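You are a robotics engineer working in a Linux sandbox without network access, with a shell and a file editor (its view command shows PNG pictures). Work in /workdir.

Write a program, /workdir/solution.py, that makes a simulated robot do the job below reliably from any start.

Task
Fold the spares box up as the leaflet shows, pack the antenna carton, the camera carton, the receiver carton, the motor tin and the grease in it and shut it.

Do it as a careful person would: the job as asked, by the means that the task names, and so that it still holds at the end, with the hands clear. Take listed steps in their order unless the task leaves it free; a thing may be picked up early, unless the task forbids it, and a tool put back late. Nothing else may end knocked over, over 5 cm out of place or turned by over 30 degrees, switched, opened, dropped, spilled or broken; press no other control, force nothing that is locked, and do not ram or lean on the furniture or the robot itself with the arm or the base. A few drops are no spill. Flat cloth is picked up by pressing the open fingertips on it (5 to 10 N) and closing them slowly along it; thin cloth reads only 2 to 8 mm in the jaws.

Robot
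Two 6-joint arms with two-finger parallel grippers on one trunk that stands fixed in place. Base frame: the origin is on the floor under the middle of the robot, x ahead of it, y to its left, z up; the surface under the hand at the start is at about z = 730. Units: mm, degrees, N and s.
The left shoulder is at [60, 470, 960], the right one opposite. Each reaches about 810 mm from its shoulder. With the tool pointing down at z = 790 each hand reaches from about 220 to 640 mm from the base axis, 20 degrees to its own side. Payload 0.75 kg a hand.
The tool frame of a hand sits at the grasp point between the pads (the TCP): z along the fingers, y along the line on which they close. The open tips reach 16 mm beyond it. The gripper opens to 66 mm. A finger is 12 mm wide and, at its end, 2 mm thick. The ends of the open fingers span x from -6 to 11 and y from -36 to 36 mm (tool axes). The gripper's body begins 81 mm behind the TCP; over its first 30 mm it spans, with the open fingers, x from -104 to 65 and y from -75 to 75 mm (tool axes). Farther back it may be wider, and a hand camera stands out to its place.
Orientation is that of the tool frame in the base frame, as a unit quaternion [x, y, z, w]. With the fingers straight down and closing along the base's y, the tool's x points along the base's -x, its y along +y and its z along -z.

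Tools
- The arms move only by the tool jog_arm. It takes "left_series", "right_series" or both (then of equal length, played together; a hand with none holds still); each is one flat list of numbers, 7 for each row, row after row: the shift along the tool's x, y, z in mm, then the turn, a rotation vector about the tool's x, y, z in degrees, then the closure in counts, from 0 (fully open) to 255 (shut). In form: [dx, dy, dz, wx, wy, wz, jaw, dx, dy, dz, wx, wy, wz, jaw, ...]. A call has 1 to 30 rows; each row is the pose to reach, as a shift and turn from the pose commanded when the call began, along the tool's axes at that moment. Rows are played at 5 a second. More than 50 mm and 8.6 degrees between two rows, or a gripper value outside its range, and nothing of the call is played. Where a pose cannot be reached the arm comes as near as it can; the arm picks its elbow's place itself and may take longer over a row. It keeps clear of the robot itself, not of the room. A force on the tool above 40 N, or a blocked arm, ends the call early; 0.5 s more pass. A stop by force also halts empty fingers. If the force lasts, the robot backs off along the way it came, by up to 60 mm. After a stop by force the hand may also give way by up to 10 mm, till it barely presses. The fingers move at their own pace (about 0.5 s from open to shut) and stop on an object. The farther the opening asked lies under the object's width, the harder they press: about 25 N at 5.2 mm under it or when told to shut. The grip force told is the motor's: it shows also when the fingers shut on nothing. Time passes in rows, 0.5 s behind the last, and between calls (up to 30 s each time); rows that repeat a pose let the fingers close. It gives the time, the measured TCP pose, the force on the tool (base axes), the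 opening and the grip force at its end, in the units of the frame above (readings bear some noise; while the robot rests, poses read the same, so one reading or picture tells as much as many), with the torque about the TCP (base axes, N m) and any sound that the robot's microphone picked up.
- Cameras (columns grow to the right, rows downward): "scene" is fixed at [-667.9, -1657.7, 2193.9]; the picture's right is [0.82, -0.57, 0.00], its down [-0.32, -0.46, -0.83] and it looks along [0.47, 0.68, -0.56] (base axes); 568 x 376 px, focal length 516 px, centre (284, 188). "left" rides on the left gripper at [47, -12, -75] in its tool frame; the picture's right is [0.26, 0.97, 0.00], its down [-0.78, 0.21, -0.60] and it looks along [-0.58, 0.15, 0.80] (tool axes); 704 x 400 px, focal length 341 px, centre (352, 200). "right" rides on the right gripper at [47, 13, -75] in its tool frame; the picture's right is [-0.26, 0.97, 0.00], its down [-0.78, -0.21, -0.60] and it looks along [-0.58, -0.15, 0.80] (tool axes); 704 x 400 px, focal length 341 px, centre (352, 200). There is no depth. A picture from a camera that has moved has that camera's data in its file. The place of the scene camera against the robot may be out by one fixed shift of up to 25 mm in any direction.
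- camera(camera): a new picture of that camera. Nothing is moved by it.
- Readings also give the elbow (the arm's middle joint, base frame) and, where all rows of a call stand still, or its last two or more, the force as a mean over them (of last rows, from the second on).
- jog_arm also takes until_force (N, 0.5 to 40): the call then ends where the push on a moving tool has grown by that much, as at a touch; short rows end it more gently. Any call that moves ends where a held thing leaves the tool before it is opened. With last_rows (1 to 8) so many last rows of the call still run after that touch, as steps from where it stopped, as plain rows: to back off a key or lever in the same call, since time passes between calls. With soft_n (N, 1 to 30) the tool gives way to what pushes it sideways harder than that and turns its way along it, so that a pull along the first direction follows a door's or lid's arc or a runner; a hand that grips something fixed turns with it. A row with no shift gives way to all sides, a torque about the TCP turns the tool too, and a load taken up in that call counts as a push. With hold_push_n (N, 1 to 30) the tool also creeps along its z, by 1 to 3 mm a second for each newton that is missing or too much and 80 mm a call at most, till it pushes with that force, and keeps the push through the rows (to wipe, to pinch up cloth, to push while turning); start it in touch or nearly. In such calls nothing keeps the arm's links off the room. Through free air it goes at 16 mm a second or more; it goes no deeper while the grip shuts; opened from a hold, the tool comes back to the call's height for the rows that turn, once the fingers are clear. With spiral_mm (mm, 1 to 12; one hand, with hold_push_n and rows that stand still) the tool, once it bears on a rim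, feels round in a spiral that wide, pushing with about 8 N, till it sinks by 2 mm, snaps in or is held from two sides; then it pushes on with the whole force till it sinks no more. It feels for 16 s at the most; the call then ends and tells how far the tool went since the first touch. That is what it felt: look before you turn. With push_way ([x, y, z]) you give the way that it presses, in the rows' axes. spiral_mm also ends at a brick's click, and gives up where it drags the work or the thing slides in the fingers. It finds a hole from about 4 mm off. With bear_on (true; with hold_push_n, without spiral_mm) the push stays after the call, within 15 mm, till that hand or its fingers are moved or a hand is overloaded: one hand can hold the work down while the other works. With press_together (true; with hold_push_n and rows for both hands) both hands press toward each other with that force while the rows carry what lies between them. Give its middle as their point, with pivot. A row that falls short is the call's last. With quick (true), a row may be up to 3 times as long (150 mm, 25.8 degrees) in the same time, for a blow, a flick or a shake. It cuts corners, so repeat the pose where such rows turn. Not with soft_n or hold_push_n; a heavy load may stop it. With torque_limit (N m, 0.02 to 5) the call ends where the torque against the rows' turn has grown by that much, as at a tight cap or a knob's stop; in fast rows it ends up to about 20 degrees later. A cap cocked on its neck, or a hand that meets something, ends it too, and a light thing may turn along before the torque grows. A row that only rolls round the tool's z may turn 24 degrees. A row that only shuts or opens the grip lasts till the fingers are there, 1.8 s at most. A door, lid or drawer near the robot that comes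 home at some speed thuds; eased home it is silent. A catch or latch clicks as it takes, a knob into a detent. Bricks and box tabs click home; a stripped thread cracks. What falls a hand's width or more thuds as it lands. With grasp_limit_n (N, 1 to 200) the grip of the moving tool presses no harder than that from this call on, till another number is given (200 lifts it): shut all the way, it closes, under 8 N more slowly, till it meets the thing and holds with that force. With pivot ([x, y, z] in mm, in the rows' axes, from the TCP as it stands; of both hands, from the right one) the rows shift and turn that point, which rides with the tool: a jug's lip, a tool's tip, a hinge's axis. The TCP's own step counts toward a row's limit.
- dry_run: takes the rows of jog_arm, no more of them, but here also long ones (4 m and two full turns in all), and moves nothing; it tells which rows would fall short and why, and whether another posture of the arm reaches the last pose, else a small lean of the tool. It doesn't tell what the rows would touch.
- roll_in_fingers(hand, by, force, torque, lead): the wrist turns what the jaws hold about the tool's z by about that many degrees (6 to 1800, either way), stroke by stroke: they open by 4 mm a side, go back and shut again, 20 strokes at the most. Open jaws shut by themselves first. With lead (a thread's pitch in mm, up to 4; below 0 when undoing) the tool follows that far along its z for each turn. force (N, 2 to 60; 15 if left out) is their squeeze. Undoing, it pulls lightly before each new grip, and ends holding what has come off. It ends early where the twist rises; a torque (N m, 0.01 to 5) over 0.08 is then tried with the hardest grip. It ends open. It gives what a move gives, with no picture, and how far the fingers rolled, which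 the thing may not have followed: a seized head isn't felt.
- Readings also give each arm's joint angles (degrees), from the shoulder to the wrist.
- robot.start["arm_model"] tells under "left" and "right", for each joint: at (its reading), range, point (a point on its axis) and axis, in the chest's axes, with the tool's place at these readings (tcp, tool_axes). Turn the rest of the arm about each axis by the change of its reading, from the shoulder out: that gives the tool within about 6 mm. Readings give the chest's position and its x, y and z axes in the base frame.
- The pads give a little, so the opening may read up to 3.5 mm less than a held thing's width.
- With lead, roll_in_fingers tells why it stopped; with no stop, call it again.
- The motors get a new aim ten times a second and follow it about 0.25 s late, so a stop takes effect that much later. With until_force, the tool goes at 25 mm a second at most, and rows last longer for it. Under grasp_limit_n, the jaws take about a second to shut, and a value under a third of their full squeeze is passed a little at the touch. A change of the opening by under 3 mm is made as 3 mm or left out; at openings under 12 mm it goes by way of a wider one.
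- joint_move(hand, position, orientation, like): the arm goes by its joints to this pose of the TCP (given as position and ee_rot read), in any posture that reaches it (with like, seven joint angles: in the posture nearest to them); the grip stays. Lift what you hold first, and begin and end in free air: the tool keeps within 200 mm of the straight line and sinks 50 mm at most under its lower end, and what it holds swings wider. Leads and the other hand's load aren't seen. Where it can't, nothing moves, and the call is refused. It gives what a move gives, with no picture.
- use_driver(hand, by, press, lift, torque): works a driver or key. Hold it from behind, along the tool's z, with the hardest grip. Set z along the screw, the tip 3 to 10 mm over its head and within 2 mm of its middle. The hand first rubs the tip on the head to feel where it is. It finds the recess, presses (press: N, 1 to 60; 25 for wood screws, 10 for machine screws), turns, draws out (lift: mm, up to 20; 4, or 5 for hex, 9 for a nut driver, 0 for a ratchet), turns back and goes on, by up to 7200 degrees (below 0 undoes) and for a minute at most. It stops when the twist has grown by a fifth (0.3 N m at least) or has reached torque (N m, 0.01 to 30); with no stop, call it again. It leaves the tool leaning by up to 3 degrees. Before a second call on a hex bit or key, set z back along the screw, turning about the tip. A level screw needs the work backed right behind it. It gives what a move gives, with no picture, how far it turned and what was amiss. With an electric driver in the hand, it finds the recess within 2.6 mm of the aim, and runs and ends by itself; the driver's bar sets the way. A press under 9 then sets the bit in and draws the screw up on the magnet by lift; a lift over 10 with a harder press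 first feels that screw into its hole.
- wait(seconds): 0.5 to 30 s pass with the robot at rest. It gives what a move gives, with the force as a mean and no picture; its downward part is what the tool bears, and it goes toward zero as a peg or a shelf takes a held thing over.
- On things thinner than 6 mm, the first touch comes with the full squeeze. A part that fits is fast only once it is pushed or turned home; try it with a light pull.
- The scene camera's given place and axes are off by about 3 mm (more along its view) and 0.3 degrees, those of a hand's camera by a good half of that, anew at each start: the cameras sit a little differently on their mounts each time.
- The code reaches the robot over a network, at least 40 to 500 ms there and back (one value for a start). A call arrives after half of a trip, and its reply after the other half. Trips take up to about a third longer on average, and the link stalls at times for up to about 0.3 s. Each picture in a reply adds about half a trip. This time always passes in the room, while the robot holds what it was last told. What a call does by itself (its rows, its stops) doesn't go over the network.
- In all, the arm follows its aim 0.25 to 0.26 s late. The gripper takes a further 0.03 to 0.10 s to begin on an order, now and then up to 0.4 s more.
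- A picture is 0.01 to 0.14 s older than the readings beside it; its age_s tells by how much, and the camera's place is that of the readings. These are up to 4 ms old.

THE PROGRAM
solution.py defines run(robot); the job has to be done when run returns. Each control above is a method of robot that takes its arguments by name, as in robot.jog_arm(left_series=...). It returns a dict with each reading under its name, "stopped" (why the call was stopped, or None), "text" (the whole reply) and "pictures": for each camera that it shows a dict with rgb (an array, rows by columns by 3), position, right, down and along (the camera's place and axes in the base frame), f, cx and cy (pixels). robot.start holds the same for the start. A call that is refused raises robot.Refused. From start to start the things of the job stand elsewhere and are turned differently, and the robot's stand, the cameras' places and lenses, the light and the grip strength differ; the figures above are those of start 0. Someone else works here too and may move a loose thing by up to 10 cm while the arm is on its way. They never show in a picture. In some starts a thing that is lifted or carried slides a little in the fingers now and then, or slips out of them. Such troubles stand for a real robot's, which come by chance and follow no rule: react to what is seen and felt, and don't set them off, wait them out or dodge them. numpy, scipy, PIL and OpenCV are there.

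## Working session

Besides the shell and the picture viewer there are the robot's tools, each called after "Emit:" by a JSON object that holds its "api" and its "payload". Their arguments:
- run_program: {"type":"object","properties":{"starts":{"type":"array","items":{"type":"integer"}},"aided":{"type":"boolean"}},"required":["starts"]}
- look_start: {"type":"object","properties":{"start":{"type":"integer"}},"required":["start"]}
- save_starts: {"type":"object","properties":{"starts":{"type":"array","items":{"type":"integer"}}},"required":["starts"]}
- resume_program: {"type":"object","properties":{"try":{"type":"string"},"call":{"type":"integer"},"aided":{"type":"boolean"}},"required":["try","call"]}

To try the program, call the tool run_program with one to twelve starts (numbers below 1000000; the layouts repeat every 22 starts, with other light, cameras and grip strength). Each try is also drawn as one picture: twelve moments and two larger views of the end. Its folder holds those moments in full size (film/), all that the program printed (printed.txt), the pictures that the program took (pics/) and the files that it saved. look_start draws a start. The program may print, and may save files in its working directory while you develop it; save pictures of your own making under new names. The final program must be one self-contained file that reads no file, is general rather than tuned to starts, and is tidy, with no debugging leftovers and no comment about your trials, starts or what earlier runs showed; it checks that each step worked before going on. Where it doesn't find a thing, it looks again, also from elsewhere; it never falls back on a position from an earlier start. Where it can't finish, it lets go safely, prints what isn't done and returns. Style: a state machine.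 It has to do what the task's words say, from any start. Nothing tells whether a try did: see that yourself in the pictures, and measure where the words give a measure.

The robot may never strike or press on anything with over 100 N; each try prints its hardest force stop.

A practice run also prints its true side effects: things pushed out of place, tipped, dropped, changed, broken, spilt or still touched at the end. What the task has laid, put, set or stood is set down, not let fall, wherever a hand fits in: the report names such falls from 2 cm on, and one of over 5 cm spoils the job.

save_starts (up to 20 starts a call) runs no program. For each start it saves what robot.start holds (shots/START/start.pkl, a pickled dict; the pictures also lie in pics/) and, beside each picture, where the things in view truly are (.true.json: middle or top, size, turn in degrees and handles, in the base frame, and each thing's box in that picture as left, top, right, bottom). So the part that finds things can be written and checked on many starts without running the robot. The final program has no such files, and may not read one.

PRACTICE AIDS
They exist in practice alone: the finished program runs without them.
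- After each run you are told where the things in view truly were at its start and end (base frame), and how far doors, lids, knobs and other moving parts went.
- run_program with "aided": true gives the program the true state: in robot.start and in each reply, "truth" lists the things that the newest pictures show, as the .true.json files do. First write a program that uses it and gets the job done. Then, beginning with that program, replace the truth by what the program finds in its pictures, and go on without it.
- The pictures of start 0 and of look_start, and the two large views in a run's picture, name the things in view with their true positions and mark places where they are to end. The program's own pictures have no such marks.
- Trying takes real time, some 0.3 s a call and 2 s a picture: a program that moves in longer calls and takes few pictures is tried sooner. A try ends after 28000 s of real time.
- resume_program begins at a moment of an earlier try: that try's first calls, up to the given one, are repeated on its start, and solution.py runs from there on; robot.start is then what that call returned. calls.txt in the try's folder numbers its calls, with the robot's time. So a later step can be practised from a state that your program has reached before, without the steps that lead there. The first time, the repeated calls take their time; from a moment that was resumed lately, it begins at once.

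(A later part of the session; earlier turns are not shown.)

```bash
cd /workdir && wc -l src/*.py && cat src/1_geo.py
```

```text
  442 src/1_geo.py
  400 src/2_vis.py
  481 src/3_box.py
  435 src/4_job.py
 1758 total
"""Folds the spares box, packs the five spares in it and shuts it.

The hand cameras first measure the flat card from several postures, which calibrates both arms. After that every
move is planned in the box's own frame (u towards the lid, v to its left, z up from the table) and is checked by
fitting a hinged model of the card to a new picture. Units are mm, degrees and N.
"""
from collections import Counter, namedtuple
from dataclasses import dataclass
from enum import Enum
from itertools import product

import cv2
import numpy as np
from scipy.spatial.transform import Rotation

TABLE = 730.0
STAND_FRONT, STAND_TOP = 176.0, 838.0
SIGN = {"left": 1, "right": -1}
OTHER = {"left": "right", "right": "left"}


class Trouble(Exception):
    """A step did not work out."""


class LostHold(Trouble):
    """What the fingers held has left them."""


# ---------------------------------------------------------------------------------------------------- geometry

def frame(shift=(0, 0, 0), turn=(0, 0, 0)):
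    pose = np.eye(4)
    pose[:3, :3] = cv2.Rodrigues(np.radians(np.asarray(turn, float)))[0]
    pose[:3, 3] = shift
    return pose


def at(x, y, z):
    return frame((x, y, z))


def rx(angle):
    return frame(turn=(angle, 0, 0))


def ry(angle):
    return frame(turn=(0, angle, 0))


def rz(angle):
    return frame(turn=(0, 0, angle))


def on_table(x, y, yaw=0.0):
    return frame((x, y, TABLE), (0, 0, yaw))


def yaw_of(pose):
    return float(np.degrees(np.arctan2(pose[1, 0], pose[0, 0])))


def inverse(pose):
    result = np.eye(4)
    result[:3, :3] = pose[:3, :3].T
    result[:3, 3] = -pose[:3, :3].T @ pose[:3, 3]
    return result


def apply(pose, points):
    return np.asarray(points, float) @ pose[:3, :3].T + pose[:3, 3]


def step_between(start, end):
    """Shift and rotation vector that lead from one pose to another, in the axes of the first."""
    step = inverse(start) @ end
    return np.r_[step[:3, 3], Rotation.from_matrix(step[:3, :3]).as_rotvec(degrees=True)]


def apart(start, end):
    step = step_between(start, end)
    return np.linalg.norm(step[:3]), np.linalg.norm(step[3:])


def blend(start, end, share):
    step = step_between(start, end) * share
    return start @ frame(step[:3], step[3:])


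def raised(pose, height):
    return at(0, 0, height) @ pose


def glide(start, end, parts=6):
    """Level poses along a straight line, turning the shorter way about the vertical."""
    turn = (yaw_of(end) - yaw_of(start) + 180) % 360 - 180
    return [frame(start[:3, 3] + (end[:3, 3] - start[:3, 3]) * share, (0, 0, yaw_of(start) + turn * share))
            for share in np.linspace(0, 1, parts + 1)]


def ray(angle):
    """Direction (y, z) of a panel that lay towards -y and has been folded by this angle."""
    return np.array([-np.cos(np.radians(angle)), np.sin(np.radians(angle))])


def tween(keys, parts):
    """The key rows with evenly spaced rows between them."""
    keys = np.array(keys, float)
    return [keys[0]] + [a + (b - a) * k / parts for a, b in zip(keys, keys[1:]) for k in range(1, parts + 1)]


def block(xs, ys, zs):
    return np.array(list(product(xs, ys, zs)), float)


def common_area(*solids):
    """The area that two convex solids share when seen from above."""
    return cv2.intersectConvexConvex(*(cv2.convexHull(solid[:, :2].astype(np.float32)) for solid in solids))[0]


DOWN = ry(180)
MIRROR = np.diag([1.0, -1.0, 1.0, 1.0])
FINGERTIPS = at(-3, 0, -16)


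# -------------------------------------------------------------------------------------------------------- arms

def finger_solids(gap):
    finger = [np.vstack([block((-2, 9), (0, 2.5), (17.5,)), block((-27, 27), (5, 26), (-47,))]),
              block((-27, 29), (5, 30), (-72, -47))]
    return [(part + (0, gap / 2, 0)) * (1, s, 1) for part in finger for s in (1, -1)]


HAND_SOLIDS = [block((-26, 28), (-80, 80), (-101, -69)), block((-107, -30), (-25, 25), (-148, -92)),
               block((25, 70), (-33, 33), (-100, -64)), block((-40, 40), (-40, 40), (-260, -98))]


class Arm:
    """One arm's kinematics, as built and as calibrated."""

    UPPER, FOREARM, WRIST = np.array([59.55, 0.0, 300.0]), 300.0, 199.7
    RANGE = np.array([[-175, 175], [-104, 70], [18, 178], [-175, 175], [8, 126], [-175, 175]], float)
    # Expected errors of: joint zeros, shoulder place and tilt, elbow, forearm, camera place and axes.
    SPREAD = np.array([.8, .4, .5, 2.5, 2, 2.5, 4, 4, 4, .3, .3] + [1.4] * 6 + [1.6] * 3 + [.15] * 3)
    PERFECT = np.zeros(len(SPREAD))

    def __init__(self, name):
        self.shoulder = np.array([60.0, 470.0 * SIGN[name], 960.0])
        self.sense = np.array([-SIGN[name], 1, 1, -SIGN[name], 1, -SIGN[name]])
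        self.errors = self.PERFECT.copy()

    def links(self, joints, errors):
        a = (joints + errors[:6]) * self.sense
        chain = [frame(self.shoulder + errors[6:9], (*errors[9:11], 0)) @ rz(a[0])]
        for link in (ry(a[1]), frame(self.UPPER + errors[11:14], (0, a[2] - 90, 0)),
                     frame(errors[14:17] + (self.FOREARM, 0, 0), (a[3], 0, 0)), ry(a[4]),
                     frame((self.WRIST, 0, 0), (a[5], 0, 0)), ry(90)):
            chain.append(chain[-1] @ link)
        return chain

    def read_pose(self, joints):
        return self.links(joints, self.PERFECT)[-1]

    def true_pose(self, joints):
        return self.links(joints, self.errors)[-1]

    def camera(self, joints, mount, errors=None):
        errors = self.errors if errors is None else errors
        return self.links(joints, errors)[-1] @ mount @ frame(errors[17:20], errors[20:23])

    def read_joints(self, pose, side=1):
        """Joint angles at which the arm would read this pose, with the wrist bent to this side."""
        wrist = pose[:3, 3] - self.WRIST * pose[:3, 2] - self.shoulder
        upper, crank = np.linalg.norm(self.UPPER), np.degrees(np.arctan2(self.UPPER[0], self.UPPER[2]))
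        span = np.clip(np.linalg.norm(wrist), 20, upper + self.FOREARM - 1e-6)
        waist = np.degrees(np.arctan2(wrist[1], wrist[0]))
        rise = np.degrees(np.arctan2(wrist[2], np.hypot(wrist[0], wrist[1])))
        spread = np.degrees(np.arccos((upper ** 2 + span ** 2 - self.FOREARM ** 2) / (2 * upper * span)))
        bend = np.degrees(np.arccos((upper ** 2 + self.FOREARM ** 2 - span ** 2) / (2 * upper * self.FOREARM)))
        shoulder, elbow = 90 - rise - spread - crank, 180 - bend + crank
        r = inverse(rz(waist) @ ry(shoulder + elbow - 90)) @ pose @ ry(-90)
        pitch = np.degrees(np.arccos(np.clip(r[0, 0], -1, 1)))
        roll, spin = np.degrees(np.arctan2(side * r[[1, 0], [0, 1]], side * r[[2, 0], [0, 2]] * (-1, 1)))
        return self.sense * (waist, shoulder, elbow, roll, side * pitch, spin)

    def solve(self, pose):
        """Joint readings at which the tool truly has this pose; a pose out of reach gives a stretched arm."""
        goal = pose
        for _ in range(3):
            joints = self.read_joints(goal) - self.errors[:6]
            goal = goal @ inverse(self.true_pose(joints)) @ pose
        return joints

    def margin(self, joints):
        """Degrees left to the nearest joint limit or to a straight wrist."""
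        return min(np.min(joints - self.RANGE[:, 0]), np.min(self.RANGE[:, 1] - joints))

    def room(self, poses):
        """The least margin along a path; negative if the wrist would flip or the hand meet the robot's stand."""
        path = np.array([self.solve(pose) for pose in poses])
        x, _, z = np.vstack([apply(pose, np.vstack(HAND_SOLIDS)) for pose in poses]).T
        if np.any(np.abs(np.diff(path, axis=0)) > 70) or np.any((x < STAND_FRONT) & (z < STAND_TOP)):
            return -1.0
        return min(map(self.margin, path))

    def torques(self, joints, force):
        """Joint torques (N m) that make the tool push with this force."""
        chain = self.links(joints, self.errors)
        return self.sense * [np.cross(link[:3, axis], chain[-1][:3, 3] - link[:3, 3]) @ force / 1000
                             for link, axis in zip(chain, (2, 1, 1, 0, 1, 0))]


@dataclass
class Way:
    """A waypoint: true tool pose, jaw opening, and the force that the tool is to push with (base axes)."""
    pose: np.ndarray
    gap: float
    force: np.ndarray = (0.0, 0.0, 0.0)

    def towards(self, other, share):
        return Way(blend(self.pose, other.pose, share), self.gap + (other.gap - self.gap) * share,
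                   np.add(self.force, np.subtract(other.force, self.force) * share))

    def slack(self):
        return Way(self.pose, self.gap)

    def raised(self, height):
        return Way(raised(self.pose, height), self.gap)


class Hand:
    """A hand's readings, and the commands that bring its soft, sticky joints to a waypoint."""

    FRICTION = np.array([.14, .68, .5, .2, .28, .25])
    STIFFNESS = np.array([1.2, 3.5, 3.8, .8, 2.3, .5])

    def __init__(self, name, reply):
        self.name, self.arm = name, Arm(name)
        self.trend, self.drift = np.zeros(6), np.zeros(6)
        self.read(reply)
        self.aim = Way(self.pose, self.gap)
        self.sent = self.reading

    def read(self, reply):
        turn = Rotation.from_quat(reply[self.name + "_ee_rot"]).as_rotvec(degrees=True)
        self.reading = frame(reply[self.name + "_position"], turn)
        self.joints = self.arm.read_joints(self.reading, 1 if reply[self.name + "_joint angles"][5] > 0 else -1)
        self.gap, self.load = reply[self.name + "_finger_gap"], reply[self.name + "_wrist_force"][2]

    @property
    def pose(self):
        return self.arm.true_pose(self.joints)

    def settle(self):
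        """Takes the place where the hand stands as its aim."""
        self.aim = Way(self.pose, self.aim.gap)

    def commands(self, start, ways):
        joints, result = self.arm.solve(start.pose), []
        for way in ways:
            before, joints = joints, self.arm.solve(way.pose)
            if self.arm.margin(joints) < 0.5:
                raise Trouble(f"the {self.name} hand cannot reach {way.pose[:3, 3].round()}")
            self.trend = np.clip(self.trend + (joints - before) / 0.06, -1, 1)
            wrist = way.pose[:3, 3] - Arm.WRIST * way.pose[:3, 2] - self.arm.shoulder
            sag = np.array([0, 0.0019 * np.hypot(wrist[0], wrist[1]), .43, 0, 0, 0])
            lead = self.FRICTION * self.trend + self.arm.torques(joints, way.force) / self.STIFFNESS
            result.append((self.arm.read_pose(joints - sag - self.drift + lead), way.gap))
        return result

    def learn(self, joints_before):
        """Takes the lag that is left after a move through free air into account."""
        wanted = self.arm.solve(self.aim.pose)
        moved = (np.abs(self.trend) > 0.99) & (np.abs(wanted - joints_before) > 0.1)
        self.drift = np.clip(self.drift + 0.8 * moved * (self.joints - wanted), -0.8, 0.8)


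class Rig:
    """Both hands, and all calls to the robot."""

    def __init__(self, robot):
        self.robot = robot
        self.hands = {name: Hand(name, robot.start) for name in SIGN}
        self.heard = ""

    def call(self, control, **arguments):
        try:
            reply = getattr(self.robot, control)(**arguments)
        except self.robot.Refused as refusal:
            raise Trouble(f"{control} was refused: {refusal}") from refusal
        if "left_position" in reply:
            for hand in self.hands.values():
                hand.read(reply)
        self.heard += reply.get("heard") or ""
        return reply

    def swing(self, name, pose):
        """A joint move; afterwards the commanded pose is known exactly."""
        hand = self.hands[name]
        joints = hand.arm.solve(pose)
        command = hand.arm.read_pose(joints)
        self.call("joint_move", hand=name, position=command[:3, 3].tolist(),
                  orientation=Rotation.from_matrix(command[:3, :3]).as_quat().tolist(),
                  like=np.insert(joints, 2, 0).tolist())
        hand.sent = command
        hand.settle()

    def play(self, paths, step=25, turn=7, dwell=0, free=False, **options):
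        """Runs hands through their waypoints, which are paired one to one. With free, no contact is expected."""
        hands = [self.hands[name] for name in paths]
        if free:
            for hand in hands:
                hand.settle()
        count = max(len(path) for path in paths.values())
        keys = [[hand.aim, *paths[hand.name]] + paths[hand.name][-1:] * (count - len(paths[hand.name])) for hand in hands]
        dense = [[] for _ in hands]
        for i in range(count):
            size = max(max(*np.divide(apart(key[i].pose, key[i + 1].pose), (step, turn)),
                           np.linalg.norm(np.subtract(key[i + 1].force, key[i].force)) / 6) for key in keys)
            parts = max(1, int(np.ceil(size - 1e-6)))
            for ways, key in zip(dense, keys):
                ways += [key[i].towards(key[i + 1], k / parts) for k in range(1, parts + 1)]
        rows = [hand.commands(hand.aim, ways + ways[-1:] * dwell) for hand, ways in zip(hands, dense)]
        before = [hand.joints for hand in hands]
        for hand, key in zip(hands, keys):
            hand.aim = key[-1]
        self.send(hands, list(zip(*rows)), options)
        if free:
            for hand, joints in zip(hands, before):
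                hand.learn(joints)

    def send(self, hands, rows, options):
        """Sends rows of (command, gap), one pair for each hand, in as many calls as they need."""
        short, last = [], [hand.sent for hand in hands]
        for row in rows:
            parts = 1 + int(max(max(np.divide(apart(a, b), (48, 8.4))) for a, (b, _) in zip(last, row)))
            short += [[(blend(a, b, k / parts), gap) for a, (b, gap) in zip(last, row)] for k in range(1, parts + 1)]
            last = [command for command, _ in row]
        for first in range(0, len(short), 30):
            series = {}
            for hand, column in zip(hands, zip(*short[first:first + 30])):
                series[hand.name + "_series"] = [round(float(value), 3) for command, gap in column for value in
                                                 (*step_between(hand.sent, command), np.clip(255 - gap * 255 / 66, 0, 255))]
                hand.sent = column[-1][0]
            reply = self.call("jog_arm", **series, **options)
            reason = reply["stopped"] or next((key for key in reply if "out of reach" in key), None)
            if reason:
                for hand in self.hands.values():
                    hand.sent = hand.reading
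                    hand.settle()
                raise (LostHold if "left the tool" in reason else Trouble)(reason)

    def insist(self, name, ways, **options):
        """Moves a hand whose fingers may lose their hold on the way; both hands then take up their aims again."""
        paths = {hand.name: ways if hand.name == name else [hand.aim] for hand in self.hands.values()}
        try:
            self.play({name: ways}, **options)
        except LostHold:
            self.play(paths, **options)

    def press(self, name, ways, limit):
        """Goes on through waypoints one at a time, till the hand reads this much upward force."""
        for way in ways:
            if self.hands[name].load > limit:
                return
            self.play({name: [way]})

    def route(self, name, goal, clear):
        """Waypoints up to a clear height, over to the goal with all joints turning evenly, and down."""
        hand = self.hands[name]
        start, end = (raised(pose, max(0, TABLE + clear + 16 - pose[2, 3])) for pose in (hand.pose, goal.pose))
        first, last = hand.arm.solve(start), hand.arm.solve(end)
        ways = [Way(start, hand.aim.gap)]
        parts = 1 + int(np.abs(last - first).max() / 20)
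        for share in np.arange(1, parts) / parts:
            pose = hand.arm.true_pose(first + (last - first) * share)
            dip = start[2, 3] + (end[2, 3] - start[2, 3]) * share - pose[2, 3]
            ways.append(Way(raised(pose, max(dip, 0)), hand.aim.gap + (goal.gap - hand.aim.gap) * share))
        return ways + [Way(end, goal.gap), goal]

    def go(self, name, *ways, clear=85, exact=True):
        """Travels to the first waypoint from above, on through the others, and corrects what is left."""
        hand = self.hands[name]
        self.play({name: self.route(name, ways[0], clear) + list(ways[1:])}, step=30, turn=8, free=True)
        for _ in range(2 * exact):
            if apart(hand.pose, hand.aim.pose)[0] > 1.2:
                self.play({name: [hand.aim]}, free=True)

    def lower(self, name, way, *heights):
        """Comes straight down to a waypoint, and makes up for the lag that shows at each of these heights."""
        for height in heights:
            self.play({name: [way.raised(height)]}, step=12, free=True)
        self.play({name: [way]}, step=8)

    def rest(self, *names):
        """Eases hands off what they touch and takes them out of the way."""
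        for name in names:
            hand, home = self.hands[name], at(330, 300 * SIGN[name], 930) @ rx(-15 * SIGN[name]) @ DOWN
            if np.any(hand.aim.force):
                hand.settle()
                self.play({name: [hand.aim, hand.aim.raised(10)]}, step=10)
            if apart(hand.pose, home)[0] > 25:
                self.go(name, Way(home, hand.aim.gap), clear=130, exact=False)


class Bench:
    """Writes a hand's moves in a frame whose -y points to that hand's side, as for the right hand."""

    def __init__(self, rig, name, pose):
        self.rig, self.hand, self.pose = rig, rig.hands[name], pose
        self.flip = MIRROR if name == "left" else np.eye(4)

    def go(self, *ways, **options):
        self.rig.go(self.hand.name, *ways, **options)

    def play(self, *ways, **options):
        self.rig.play({self.hand.name: list(ways)}, **options)

    def insist(self, *ways, **options):
        self.rig.insist(self.hand.name, list(ways), **options)

    def press(self, ways, limit):
        self.rig.press(self.hand.name, ways, limit)

    def way(self, tool, gap, force=(0, 0)):
        axes = self.pose @ self.flip
        return Way(axes @ tool @ self.flip, gap, axes[:3, 1:3] @ force)

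    def tips(self, point, lean, gap, force=(0, 0), offset=0.0):
        """Puts the middle of the fingertips at (y, z); the hand leans to its own side."""
        return self.way(at(0, *point) @ rx(lean) @ DOWN @ FINGERTIPS @ at(0, -offset, 0), gap, force)

    def outer(self, point, lean, gap, force=(0, 0)):
        return self.tips(point, lean, gap, force, -gap / 2)

    def inner(self, point, lean, gap, force=(0, 0)):
        return self.tips(point, lean, gap, force, gap / 2 + 1)

    def outer_place(self):
        tool = self.flip @ inverse(self.pose) @ self.hand.pose @ self.flip
        return apply(tool, (3, -self.hand.gap / 2, 16))[1:]
```

```bash
cd /workdir && cat src/2_vis.py
```

```text
# ---------------------------------------------------------------------------------------------------- the card

CARD = 3.0
SIDE_V, EAR_U, WING_V, WING_U = 86.0, 58.0, 80.5, 174.0
FRONT_U, BACK_U, LID_U, FLAP_U = 61.5, 62.0, 107.3, 220.0
WALL, WALL_TOP = 45.0, 7.6


def card_panels():
    """For each panel: its parent, a point and the direction of its crease, and its outline on the flat card."""
    def strip(u0, u1, v):
        return [(u0, -v), (u1, -v), (u1, v), (u0, v)]

    panels = {
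        "base": (None, (0, 0), (1, 0), strip(-FRONT_U, BACK_U, 86.5)),
        "front wall": ("base", (-FRONT_U, 0), (0, 1), strip(-106.5, -FRONT_U, 87.5)),
        "wall top": ("front wall", (-106.5, 0), (0, 1), strip(-114.1, -106.5, 84.3)),
        "inner wall": ("wall top", (-114.1, 0), (0, 1), strip(-158.4, -114.1, 83)),
        "back wall": ("base", (BACK_U, 0), (0, -1), strip(BACK_U, LID_U, 87.4)),
        "lid": ("back wall", (LID_U, 0), (0, -1), strip(LID_U, FLAP_U, 83.2)),
        "flap": ("lid", (FLAP_U, 0), (0, -1), [(FLAP_U, -77.6), (256.8, -65.8), (256.8, 65.8), (FLAP_U, 77.6)])}
    for name, s in SIGN.items():
        for part, parent, point, axis, outline in (
                ("side", "base", (0, s * SIDE_V), (s, 0), [(-59.6, 86), (59.6, 86), (59.6, 132), (-59.6, 132)]),
                ("front ear", name + " side", (-EAR_U, 0), (0, 1),
                 [(-118.5, 89.8), (-58, 89.8), (-58, 130.1), (-98.5, 130.1), (-118.5, 120.1)]),
                ("back ear", name + " side", (EAR_U, 0), (0, -1),
                 [(58, 89.8), (110.3, 89.8), (110.3, 120.1), (90.3, 130.1), (58, 130.1)]),
                ("wing", "lid", (0, s * WING_V), (s, 0), [(213.7, 82), (198.8, 119.5), (154, 119.5), (138.6, 112),
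                                                          (125.4, 102.4), (116.7, 93.8), (112.3, 87.3), (110.6, 82)]),
                ("tab", "inner wall", (0, 0), (0, 1), [(-161, 30), (-158.4, 30), (-158.4, 63), (-161, 63)])):
            panels[f"{name} {part}"] = (parent, point, axis, [(u, s * v) for u, v in outline])
    return panels


class Card:
    """The hinged model of the card, with sample points along all its edges."""

    def __init__(self):
        self.panels = card_panels()
        self.corners, samples = [], []
        for index, (*_, outline) in enumerate(self.panels.values()):
            outline = np.array(outline, float)
            self.corners.append(np.array([(*point, z) for point in outline for z in (0, CARD)]))
            for a, b in zip(outline, np.roll(outline, -1, 0)):
                length = np.linalg.norm(b - a)
                count = int(length / 4)
                samples += [(index, *(a + (b - a) * (k + 0.5) / count), z, *(b - a) / length, 0)
                            for k in range(count) for z in (0, CARD)]
        samples = np.array(samples)
        self.owner, self.points, self.tangents = samples[:, 0].astype(int), samples[:, 1:4], samples[:, 4:]

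    def frames(self, pose, angles):
        frames = {None: pose}
        for name, (parent, point, axis, _) in self.panels.items():
            frames[name] = frames[parent]
            if angles.get(name):
                crease = np.array([*point, CARD / 2])
                frames[name] = frames[parent] @ frame(crease, np.multiply([*axis, 0], angles[name])) @ frame(-crease)
        return np.array([frames[name] for name in self.panels])

    def solids(self, pose, angles):
        return [apply(panel, corners) for panel, corners in zip(self.frames(pose, angles), self.corners)]

    def samples(self, pose, angles, chosen=slice(None)):
        frames = self.frames(pose, angles)[self.owner[chosen]]
        return (np.einsum("nij,nj->ni", frames[:, :3, :3], self.points[chosen]) + frames[:, :3, 3],
                np.einsum("nij,nj->ni", frames[:, :3, :3], self.tangents[chosen]))


MODEL = Card()


# ---------------------------------------------------------------------------------------------------- pictures

def fill_hull(mask, points, value):
    cv2.fillConvexPoly(mask, cv2.convexHull(np.round(points * 8).astype(np.int32)), value, shift=3)


class View:
    """What a camera sees from one place, past the solids that block it."""

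    def __init__(self, camera, lens, blockers):
        self.camera, self.to_camera = camera, inverse(camera)
        self.focal, self.centre, self.shape = lens
        self.free = cv2.erode(1 - self.silhouette(blockers), np.ones((11, 11), np.uint8))

    def pixels(self, points):
        seen = apply(self.to_camera, points)
        return self.centre + self.focal * seen[..., :2] / np.maximum(seen[..., 2:], 1.0)

    def silhouette(self, solids):
        mask, near = np.zeros(self.shape, np.uint8), 3.0
        for solid in solids:
            seen = apply(self.to_camera, solid)
            front, behind = seen[seen[:, 2] > near], seen[seen[:, 2] <= near]
            if len(front):
                cuts = [a + (b - a) * (a[2] - near) / (a[2] - b[2]) for b in behind for a in front]
                front = np.vstack([front, *cuts])
                fill_hull(mask, self.centre + self.focal * front[:, :2] / front[:, 2:], 1)
        return mask

    @staticmethod
    def sample(image, pixels, method=cv2.INTER_LINEAR):
        pixels = pixels.astype(np.float32)
        return cv2.remap(image, pixels[..., 0], pixels[..., 1], method, borderValue=0)

    def plan(self, image, centre, half, cell, height):
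        """The image redrawn on a level square round this point; rows run along x, columns along y."""
        steps = np.arange(-half, half + 1) * cell
        x, y = np.meshgrid(centre[0] + steps, centre[1] + steps, indexing="ij")
        return self.sample(image, self.pixels(np.stack([x, y, np.full_like(x, height)], -1)))

    def cast(self, points, height):
        """Where the rays from the camera through these points meet a level plane."""
        eye = self.camera[:3, 3]
        return (eye + (points - eye) * (eye[2] - height) / np.maximum(eye[2] - points[..., 2:], 1e-3))[..., :2]

    def ground(self, pixel, height):
        return self.cast(apply(self.camera, [*(np.subtract(pixel, self.centre) / self.focal), 1]), height)

    def outline(self, pose, angles):
        """The model's samples that lie on its visible silhouette: indices, pixels and outward normals."""
        points, tangents = MODEL.samples(pose, angles)
        pixels = self.pixels(points)
        along = self.pixels(points + tangents) - pixels
        normals = along[:, ::-1] * (1, -1) / (np.linalg.norm(along, axis=1, keepdims=True) + 1e-9)
        across = pixels[:, None] + normals[:, None] * np.array([-4, -2.5, -1.3, 0, 1.3, 2.5, 4])[:, None]
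        inside = self.sample(self.silhouette(MODEL.solids(pose, angles)), across, cv2.INTER_NEAREST)
        outward = inside[:, :2].all(1) & ~inside[:, 4:].any(1)
        inward = inside[:, 5:].all(1) & ~inside[:, :3].any(1)
        normals[inward] *= -1
        chosen = np.flatnonzero((outward | inward) & self.sample(self.free, across, cv2.INTER_NEAREST).all(1))
        return chosen, pixels[chosen], normals[chosen]

    def slopes(self, pose, angles, loose, outline):
        """How far the outline moves outward for each shift and turn of the box and for each loose crease."""
        chosen, pixels, normals = outline
        nudged = [(pose @ frame(*np.split(step, 2)), angles) for step in np.eye(6) * 0.01]
        nudged += [(pose, {**angles, name: angles[name] + 0.01}) for name in loose]
        return np.array([((self.pixels(MODEL.samples(*state, chosen)[0]) - pixels) * normals).sum(1) / 0.01
                         for state in nudged]).T


class Picture(View):
    """A view with its image, split into brightness and two colour ratios that shading does not change."""

    def __init__(self, camera, lens, blockers, rgb, white):
        super().__init__(camera, lens, blockers)
        logs = np.log(cv2.GaussianBlur(rgb.astype(np.float32), (0, 0), 0.7) + 4)
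        self.light = logs.mean(2)
        warm, green = logs[..., 0] - logs[..., 2], logs[..., 1] - (logs[..., 0] + logs[..., 2]) / 2
        if white is None:
            lit = (self.free > 0) & (self.light > np.log(35))
            white = np.percentile(warm[lit], 20) + 0.01, np.median(green[lit & (warm < np.percentile(warm[lit], 30))])
        self.white, self.warm, self.green = white, warm - white[0], green - white[1]
        self.usable = self.free * ((self.warm < 1.0) & (self.warm > -0.3) & (np.abs(self.green - 0.02) < 0.16))
        self.card = (np.clip((self.warm - 0.2) / 0.1, -1, 1) * self.usable).astype(np.float32)

    def edges(self, pixels, normals, radius):
        """Distance along each normal to the card's edge, NaN where none shows."""
        pitch = max(0.5, radius / 16)
        width = max(3, round(3 / pitch))
        half = int(radius / pitch) + width + 1
        steps = np.arange(-half, half + 1) * pitch
        across = pixels[:, None] + normals[:, None] * steps[:, None]
        warm = np.cumsum(np.pad(np.clip(self.sample(self.warm, across), -0.1, 0.5), ((0, 0), (1, 0))), 1)
        bad = np.cumsum(np.pad(self.sample(self.usable, across, cv2.INTER_NEAREST) == 0, ((0, 0), (1, 0))), 1)
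        i = np.arange(width, len(steps) - width)
        inner, outer = (warm[:, i] - warm[:, i - width]) / width, (warm[:, i + width + 1] - warm[:, i + 1]) / width
        drop = inner - outer
        valid = (bad[:, i + width + 1] == bad[:, i - width]) & (inner > 0.17) & (outer < 0.27) & (drop > 0.13)
        before, peak, after = drop[:, :-2], drop[:, 1:-1], drop[:, 2:]
        valid, offsets = valid[:, 1:-1] & (peak >= before) & (peak >= after), steps[i[1:-1]]
        best = np.arange(len(pixels)), np.argmax(valid * peak * (1 - 0.35 * (offsets / offsets[-1]) ** 2), 1)
        vertex = 0.5 * (before - after)[best] / np.minimum((before - 2 * peak + after)[best], -1e-4)
        return np.where(valid[best], offsets[best[1]] + pitch * vertex, np.nan)

    def overlap(self, pose, angles):
        """Card pixels less other pixels that the model covers."""
        return float(np.sum(self.card * self.silhouette(MODEL.solids(pose, angles))))

    def agreement(self, pose, angles):
        """The share of the model's silhouette, and of the card next to it, on which model and picture agree."""
        shape = self.silhouette(MODEL.solids(pose, angles))
        near = cv2.dilate(shape, np.ones((41, 41), np.uint8))
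        card, other = self.card > 0.5, self.card < -0.5
        return np.sum(card * shape) / max(np.sum(card * near) + np.sum(other * shape), 1)

    def match(self, evidence, solids, around, reach, cell, height, yaws):
        """The place and yaw near a point at which the solids' silhouette covers the most evidence."""
        shadows = [[self.cast(apply(on_table(*around, yaw), solid), height) - around for solid in solids] for yaw in yaws]
        size = int(max(np.abs(part).max() for shadow in shadows for part in shadow) / cell) + 2
        slide = int(reach / cell)
        plan = self.plan(evidence, around, size + slide, cell, height)
        best = -np.inf, None
        for yaw, shadow in zip(yaws, shadows):
            template = np.zeros((2 * size + 1,) * 2, np.float32)
            for part in shadow:
                fill_hull(template, part[:, ::-1] / cell + size, 1.0)
            _, score, _, (column, row) = cv2.minMaxLoc(cv2.matchTemplate(plan, template, cv2.TM_CCORR))
            if score > best[0]:
                best = score, on_table(*(np.subtract((row, column), slide) * cell + around), yaw)
        return best[1]


# --------------------------------------------------------------------------------------------- finding the box

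Fit = namedtuple("Fit", "pose angles information found share")
Measured = namedtuple("Measured", "trust pose angles picture")
CALIBRATED, UNCALIBRATED = (30, 30, 1.0, 0.25, 0.25, 10), (40, 40, 15, 4, 4, 10)


def align(picture, pose, angles, loose, spread, radii=(24, 12, 6, 3, 3)):
    """Fits the box's pose and its loose creases to the card's edges in a picture."""
    prior = 1 / np.r_[spread, np.full(len(loose), 5.0)] ** 2
    change = np.zeros(len(prior))
    fit = Fit(pose, angles, np.zeros((6, 6)), 0, 0.0)
    for radius in radii:
        outline = picture.outline(fit.pose, fit.angles)
        if len(outline[0]) < 30:
            return fit._replace(found=0, share=0.0)
        offsets = picture.edges(*outline[1:], radius)
        seen = ~np.isnan(offsets)
        slopes, offsets = picture.slopes(fit.pose, fit.angles, loose, outline)[seen], offsets[seen]
        step = np.zeros(len(prior))
        for shrink in (4, 6, 8, 10):
            scale = max(0.6, radius / shrink)
            weighted = slopes.T * 0.25 / (scale ** 2 + (offsets - slopes @ step) ** 2)
            step = np.linalg.solve(weighted @ slopes + np.diag(prior), weighted @ offsets - prior * change)
        change += step
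        found = int(np.sum(np.abs(offsets - slopes @ step) < 1.5))
        fit = Fit(fit.pose @ frame(step[:3], step[3:6]),
                  {**fit.angles, **{name: fit.angles[name] + d for name, d in zip(loose, step[6:])}},
                  (weighted @ slopes)[:6, :6], found, found / len(seen))
    return fit


def search(picture, angles, yaws):
    """The rough pose of the box, wherever it is in the picture."""
    solids = MODEL.solids(np.eye(4), angles)
    pose = picture.match(picture.card, solids, picture.ground(picture.centre, TABLE), 260, 5.0, TABLE, yaws)
    return picture.match(picture.card, solids, pose[:2, 3], 20, 3.0, TABLE, yaw_of(pose) + np.arange(-8, 9, 2))


def measure(picture, pose, guesses, moved):
    """The best fit from several guesses of the crease angles, and its trust; the moved creases are searched widely."""
    def scan(place, angles):
        for name in moved:
            tries = [{**angles, name: angles[name] + d} for d in range(-30, 31, 3)]
            angles = max(tries, key=lambda a, now=angles[name]: picture.overlap(place, a) - 6 * abs(a[name] - now))
        return angles

    fits = []
    for angles in guesses:
        loose = [name for name, angle in angles.items() if angle or name in moved]
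        place = align(picture, pose, angles, [], CALIBRATED, (30, 16, 8, 4)).pose
        place = on_table(*place[:2, 3], yaw_of(place))
        fits.append(align(picture, place, scan(place, angles), loose, CALIBRATED, (10, 6, 4, 3, 3)))
    best = max(fits, key=lambda fit: picture.overlap(fit.pose, fit.angles) + 300 * (fit is fits[0]))
    trust = picture.agreement(best.pose, best.angles) * (best.found > 50 and best.share > 0.5)
    return Measured(trust, on_table(*best.pose[:2, 3], yaw_of(best.pose)), best.angles, picture)


Sighting = namedtuple("Sighting", "name joints mount box_in_camera information")


def calibrate(arms, sightings, box):
    """Fits both arms' errors and the flat card's place to all sightings. Returns that place and the worst misfit."""
    count = len(Arm.SPREAD)
    first = dict(zip(arms, (3, 3 + count)))
    values = np.r_[box[:2, 3], yaw_of(box), *(arm.errors for arm in arms.values())]
    prior = np.r_[np.zeros(3), np.tile(Arm.SPREAD, 2) ** -2.0]

    def misfit(sighting, x):
        errors = x[first[sighting.name]:][:count]
        camera = arms[sighting.name].camera(sighting.joints, sighting.mount, errors)
        return step_between(camera @ sighting.box_in_camera, on_table(*x[:3]))

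    floor = np.diag([.3, .3, .3, .05, .05, .05]) ** 2
    weights = [s.information @ np.linalg.inv(np.eye(6) + floor @ s.information) for s in sightings]
    for _ in range(3):
        matrix, gradient = np.diag(prior + 1e-6), prior * values
        for sighting, weight in zip(sightings, weights):
            now, slopes = misfit(sighting, values), np.zeros((6, len(values)))
            for i in (0, 1, 2, *range(first[sighting.name], first[sighting.name] + count)):
                slopes[:, i] = (misfit(sighting, values + 0.01 * (np.arange(len(values)) == i)) - now) / 0.01
            matrix, gradient = matrix + slopes.T @ weight @ slopes, gradient + slopes.T @ weight @ now
        values = values - np.linalg.solve(matrix, gradient)
    for name, arm in arms.items():
        arm.errors = values[first[name]:][:count]
    return on_table(*values[:3]), max(misfit(s, values) @ w @ misfit(s, values) for s, w in zip(sightings, weights))


# ------------------------------------------------------------------------------------------ finding the spares

@dataclass(frozen=True)
class Spare:
    name: str
    size: tuple     # length, width and height
    colour: tuple   # hue in the plane of the two colour ratios, its tolerance, least strength; the tin has none
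    hand: str
    slot: tuple     # u, v and the yaw of its length in the box
    grip: float = 0.0    # where it is taken along its length
    between: tuple = ()  # the spares between which it has to fit

    @property
    def round(self):
        return self.size[0] == self.size[1]

    def solid(self, bottom=0.0):
        length, width, height = self.size
        if self.round:
            return np.array([(*ray(a) * width / 2, z) for a in range(0, 360, 15) for z in (bottom, height)])
        return block((-length / 2, length / 2), (-width / 2, width / 2), (bottom, height))


SMALL_CARTONS = (Spare("camera carton", (46, 38, 21), (186, 32, 0.24), "left", (-19, -46, 0)),
                 Spare("receiver carton", (56, 34, 18), (95, 32, 0.24), "left", (-14, 48, 0)))
SPARES = (*SMALL_CARTONS,
          Spare("motor tin", (46, 46, 22), None, "right", (-10, 2, 90), between=SMALL_CARTONS),
          Spare("grease", (36, 36, 20), (21, 7, 0.7), "right", (30, -46, 0)),
          Spare("antenna carton", (92, 24, 20), (-22, 11, 0.62), "right", (38, 26, 90), grip=-14))


def find_coloured(picture, spare, floor):
    """Pose of a carton, or of the jar by its lid, standing this high over the table; None if it is not in full view."""
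    hue, tolerance, strength = spare.colour
    off_hue = np.abs((np.degrees(np.arctan2(picture.green, picture.warm)) - hue + 180) % 360 - 180)
    mask = picture.free * ((np.hypot(picture.warm, picture.green) > strength) & (off_hue < tolerance))
    for operation, size in ((cv2.MORPH_OPEN, 3), (cv2.MORPH_CLOSE, 5)):
        mask = cv2.morphologyEx(mask, operation, np.ones((size, size), np.uint8))
    blobs = sorted(cv2.findContours(mask, cv2.RETR_EXTERNAL, cv2.CHAIN_APPROX_SIMPLE)[0], key=cv2.contourArea)
    solid = spare.solid(spare.size[2] - 7 if spare.round else 0) + (0, 0, floor)
    top = TABLE + floor + spare.size[2]
    for blob in blobs[:-4:-1]:
        if cv2.contourArea(blob) < 120:
            break
        hull = np.zeros(picture.shape, np.uint8)
        cv2.fillConvexPoly(hull, cv2.convexHull(blob), 1)
        evidence = ((2.0 * hull - 1) * picture.free).astype(np.float32)
        pose = on_table(*picture.ground(np.argwhere(hull).mean(0)[::-1], top - spare.size[2] / 3))
        if np.linalg.norm(pose[:3, 3] - picture.camera[:3, 3]) > 2 * (picture.camera[2, 3] - TABLE):
            continue
        for reach, cell, yaws in ((20, 1.5, np.arange(0, 180, 6)), (4, 0.6, np.arange(-5, 6))):
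            pose = picture.match(evidence, [solid], pose[:2, 3], reach, cell, top, [0] if spare.round else yaw_of(pose) + yaws)
        shape = picture.silhouette([apply(pose, solid)])
        area = cv2.contourArea(cv2.convexHull(picture.pixels(apply(pose, solid)).astype(np.float32)))
        if np.sum(shape * picture.free) > 0.88 * area and np.sum(shape & hull) > 0.7 * np.sum((shape | hull) * picture.free):
            return raised(pose, floor)
    return None


def find_tin(picture, spare, floor):
    """Pose of the tin, by its lid: evenly grey, with a dark label whose middle is light with lettering."""
    def mean(image, mask):
        return cv2.filter2D(image, -1, mask.astype(np.float32) / mask.sum())

    top = TABLE + floor + spare.size[2]
    centre, half = picture.ground(picture.centre, top), int(0.8 * (picture.camera[2, 3] - top))
    light = picture.plan(picture.light, centre, half, 1.0, top)
    grey = (picture.free * (np.hypot(picture.warm, picture.green) < 0.3)).astype(np.float32)
    cells = np.moveaxis(np.mgrid[-19:20, -19:20], 0, -1)
    disc = np.linalg.norm(cells, axis=2) <= 19.5
    clean = mean(picture.plan(grey, centre, half, 1.0, top), disc) > 0.9
    best = 0.22, None, None
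    for angle in range(0, 180, 9):
        along, across = np.abs(cells @ ray(angle)), cells @ ray(angle + 90)
        metal, text = disc & (np.abs(across) > 9), (along < 14) & (np.abs(across) < 2.8)
        lid = mean(light, metal)
        border = np.maximum(*(mean(light, (along < 15) & (np.abs(across - side) < 0.9)) for side in (-5.3, 5.3)))
        mottle = np.sqrt(np.maximum(mean(light ** 2, metal) - lid ** 2, 0))
        _, score, _, cell = cv2.minMaxLoc((np.minimum(lid, mean(light, text)) - border - 2 * mottle) * clean)
        if score > best[0]:
            best = score, centre + cell[::-1] - half, (along > 16.5) | (np.abs(across) > 6.8) | text
    _, place, bright = best
    if place is None:
        return None
    likeness = cv2.matchTemplate(picture.plan(picture.light, place, 25, 1.0, top), bright.astype(np.float32),
                                 cv2.TM_CCOEFF_NORMED, mask=disc.astype(np.float32))
    return raised(on_table(*(place + cv2.minMaxLoc(likeness)[3][::-1] - 6)), floor)


def find_spare(picture, spare, floor=0.0):
    return (find_coloured if spare.colour else find_tin)(picture, spare, floor)


def bare_table(pictures, centre, half, cell):
    """A plan of where the pictures show smooth, grey table and nothing else."""
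    seen, busy = False, False
    for picture in pictures:
        light = cv2.GaussianBlur(picture.light, (0, 0), 1.0)
        slope = np.hypot(cv2.Sobel(light, cv2.CV_32F, 1, 0), cv2.Sobel(light, cv2.CV_32F, 0, 1)) / 8
        marked = (slope > 0.028) | (np.hypot(picture.warm, picture.green) > 0.3)
        marked = cv2.dilate((marked * picture.free).astype(np.uint8), np.ones((5, 5), np.uint8))
        seen = seen | (picture.plan(picture.free, centre, half, cell, TABLE) > 0)
        busy = busy | (picture.plan(marked, centre, half, cell, TABLE) > 0)
    return (seen & ~busy).astype(np.uint8)
```

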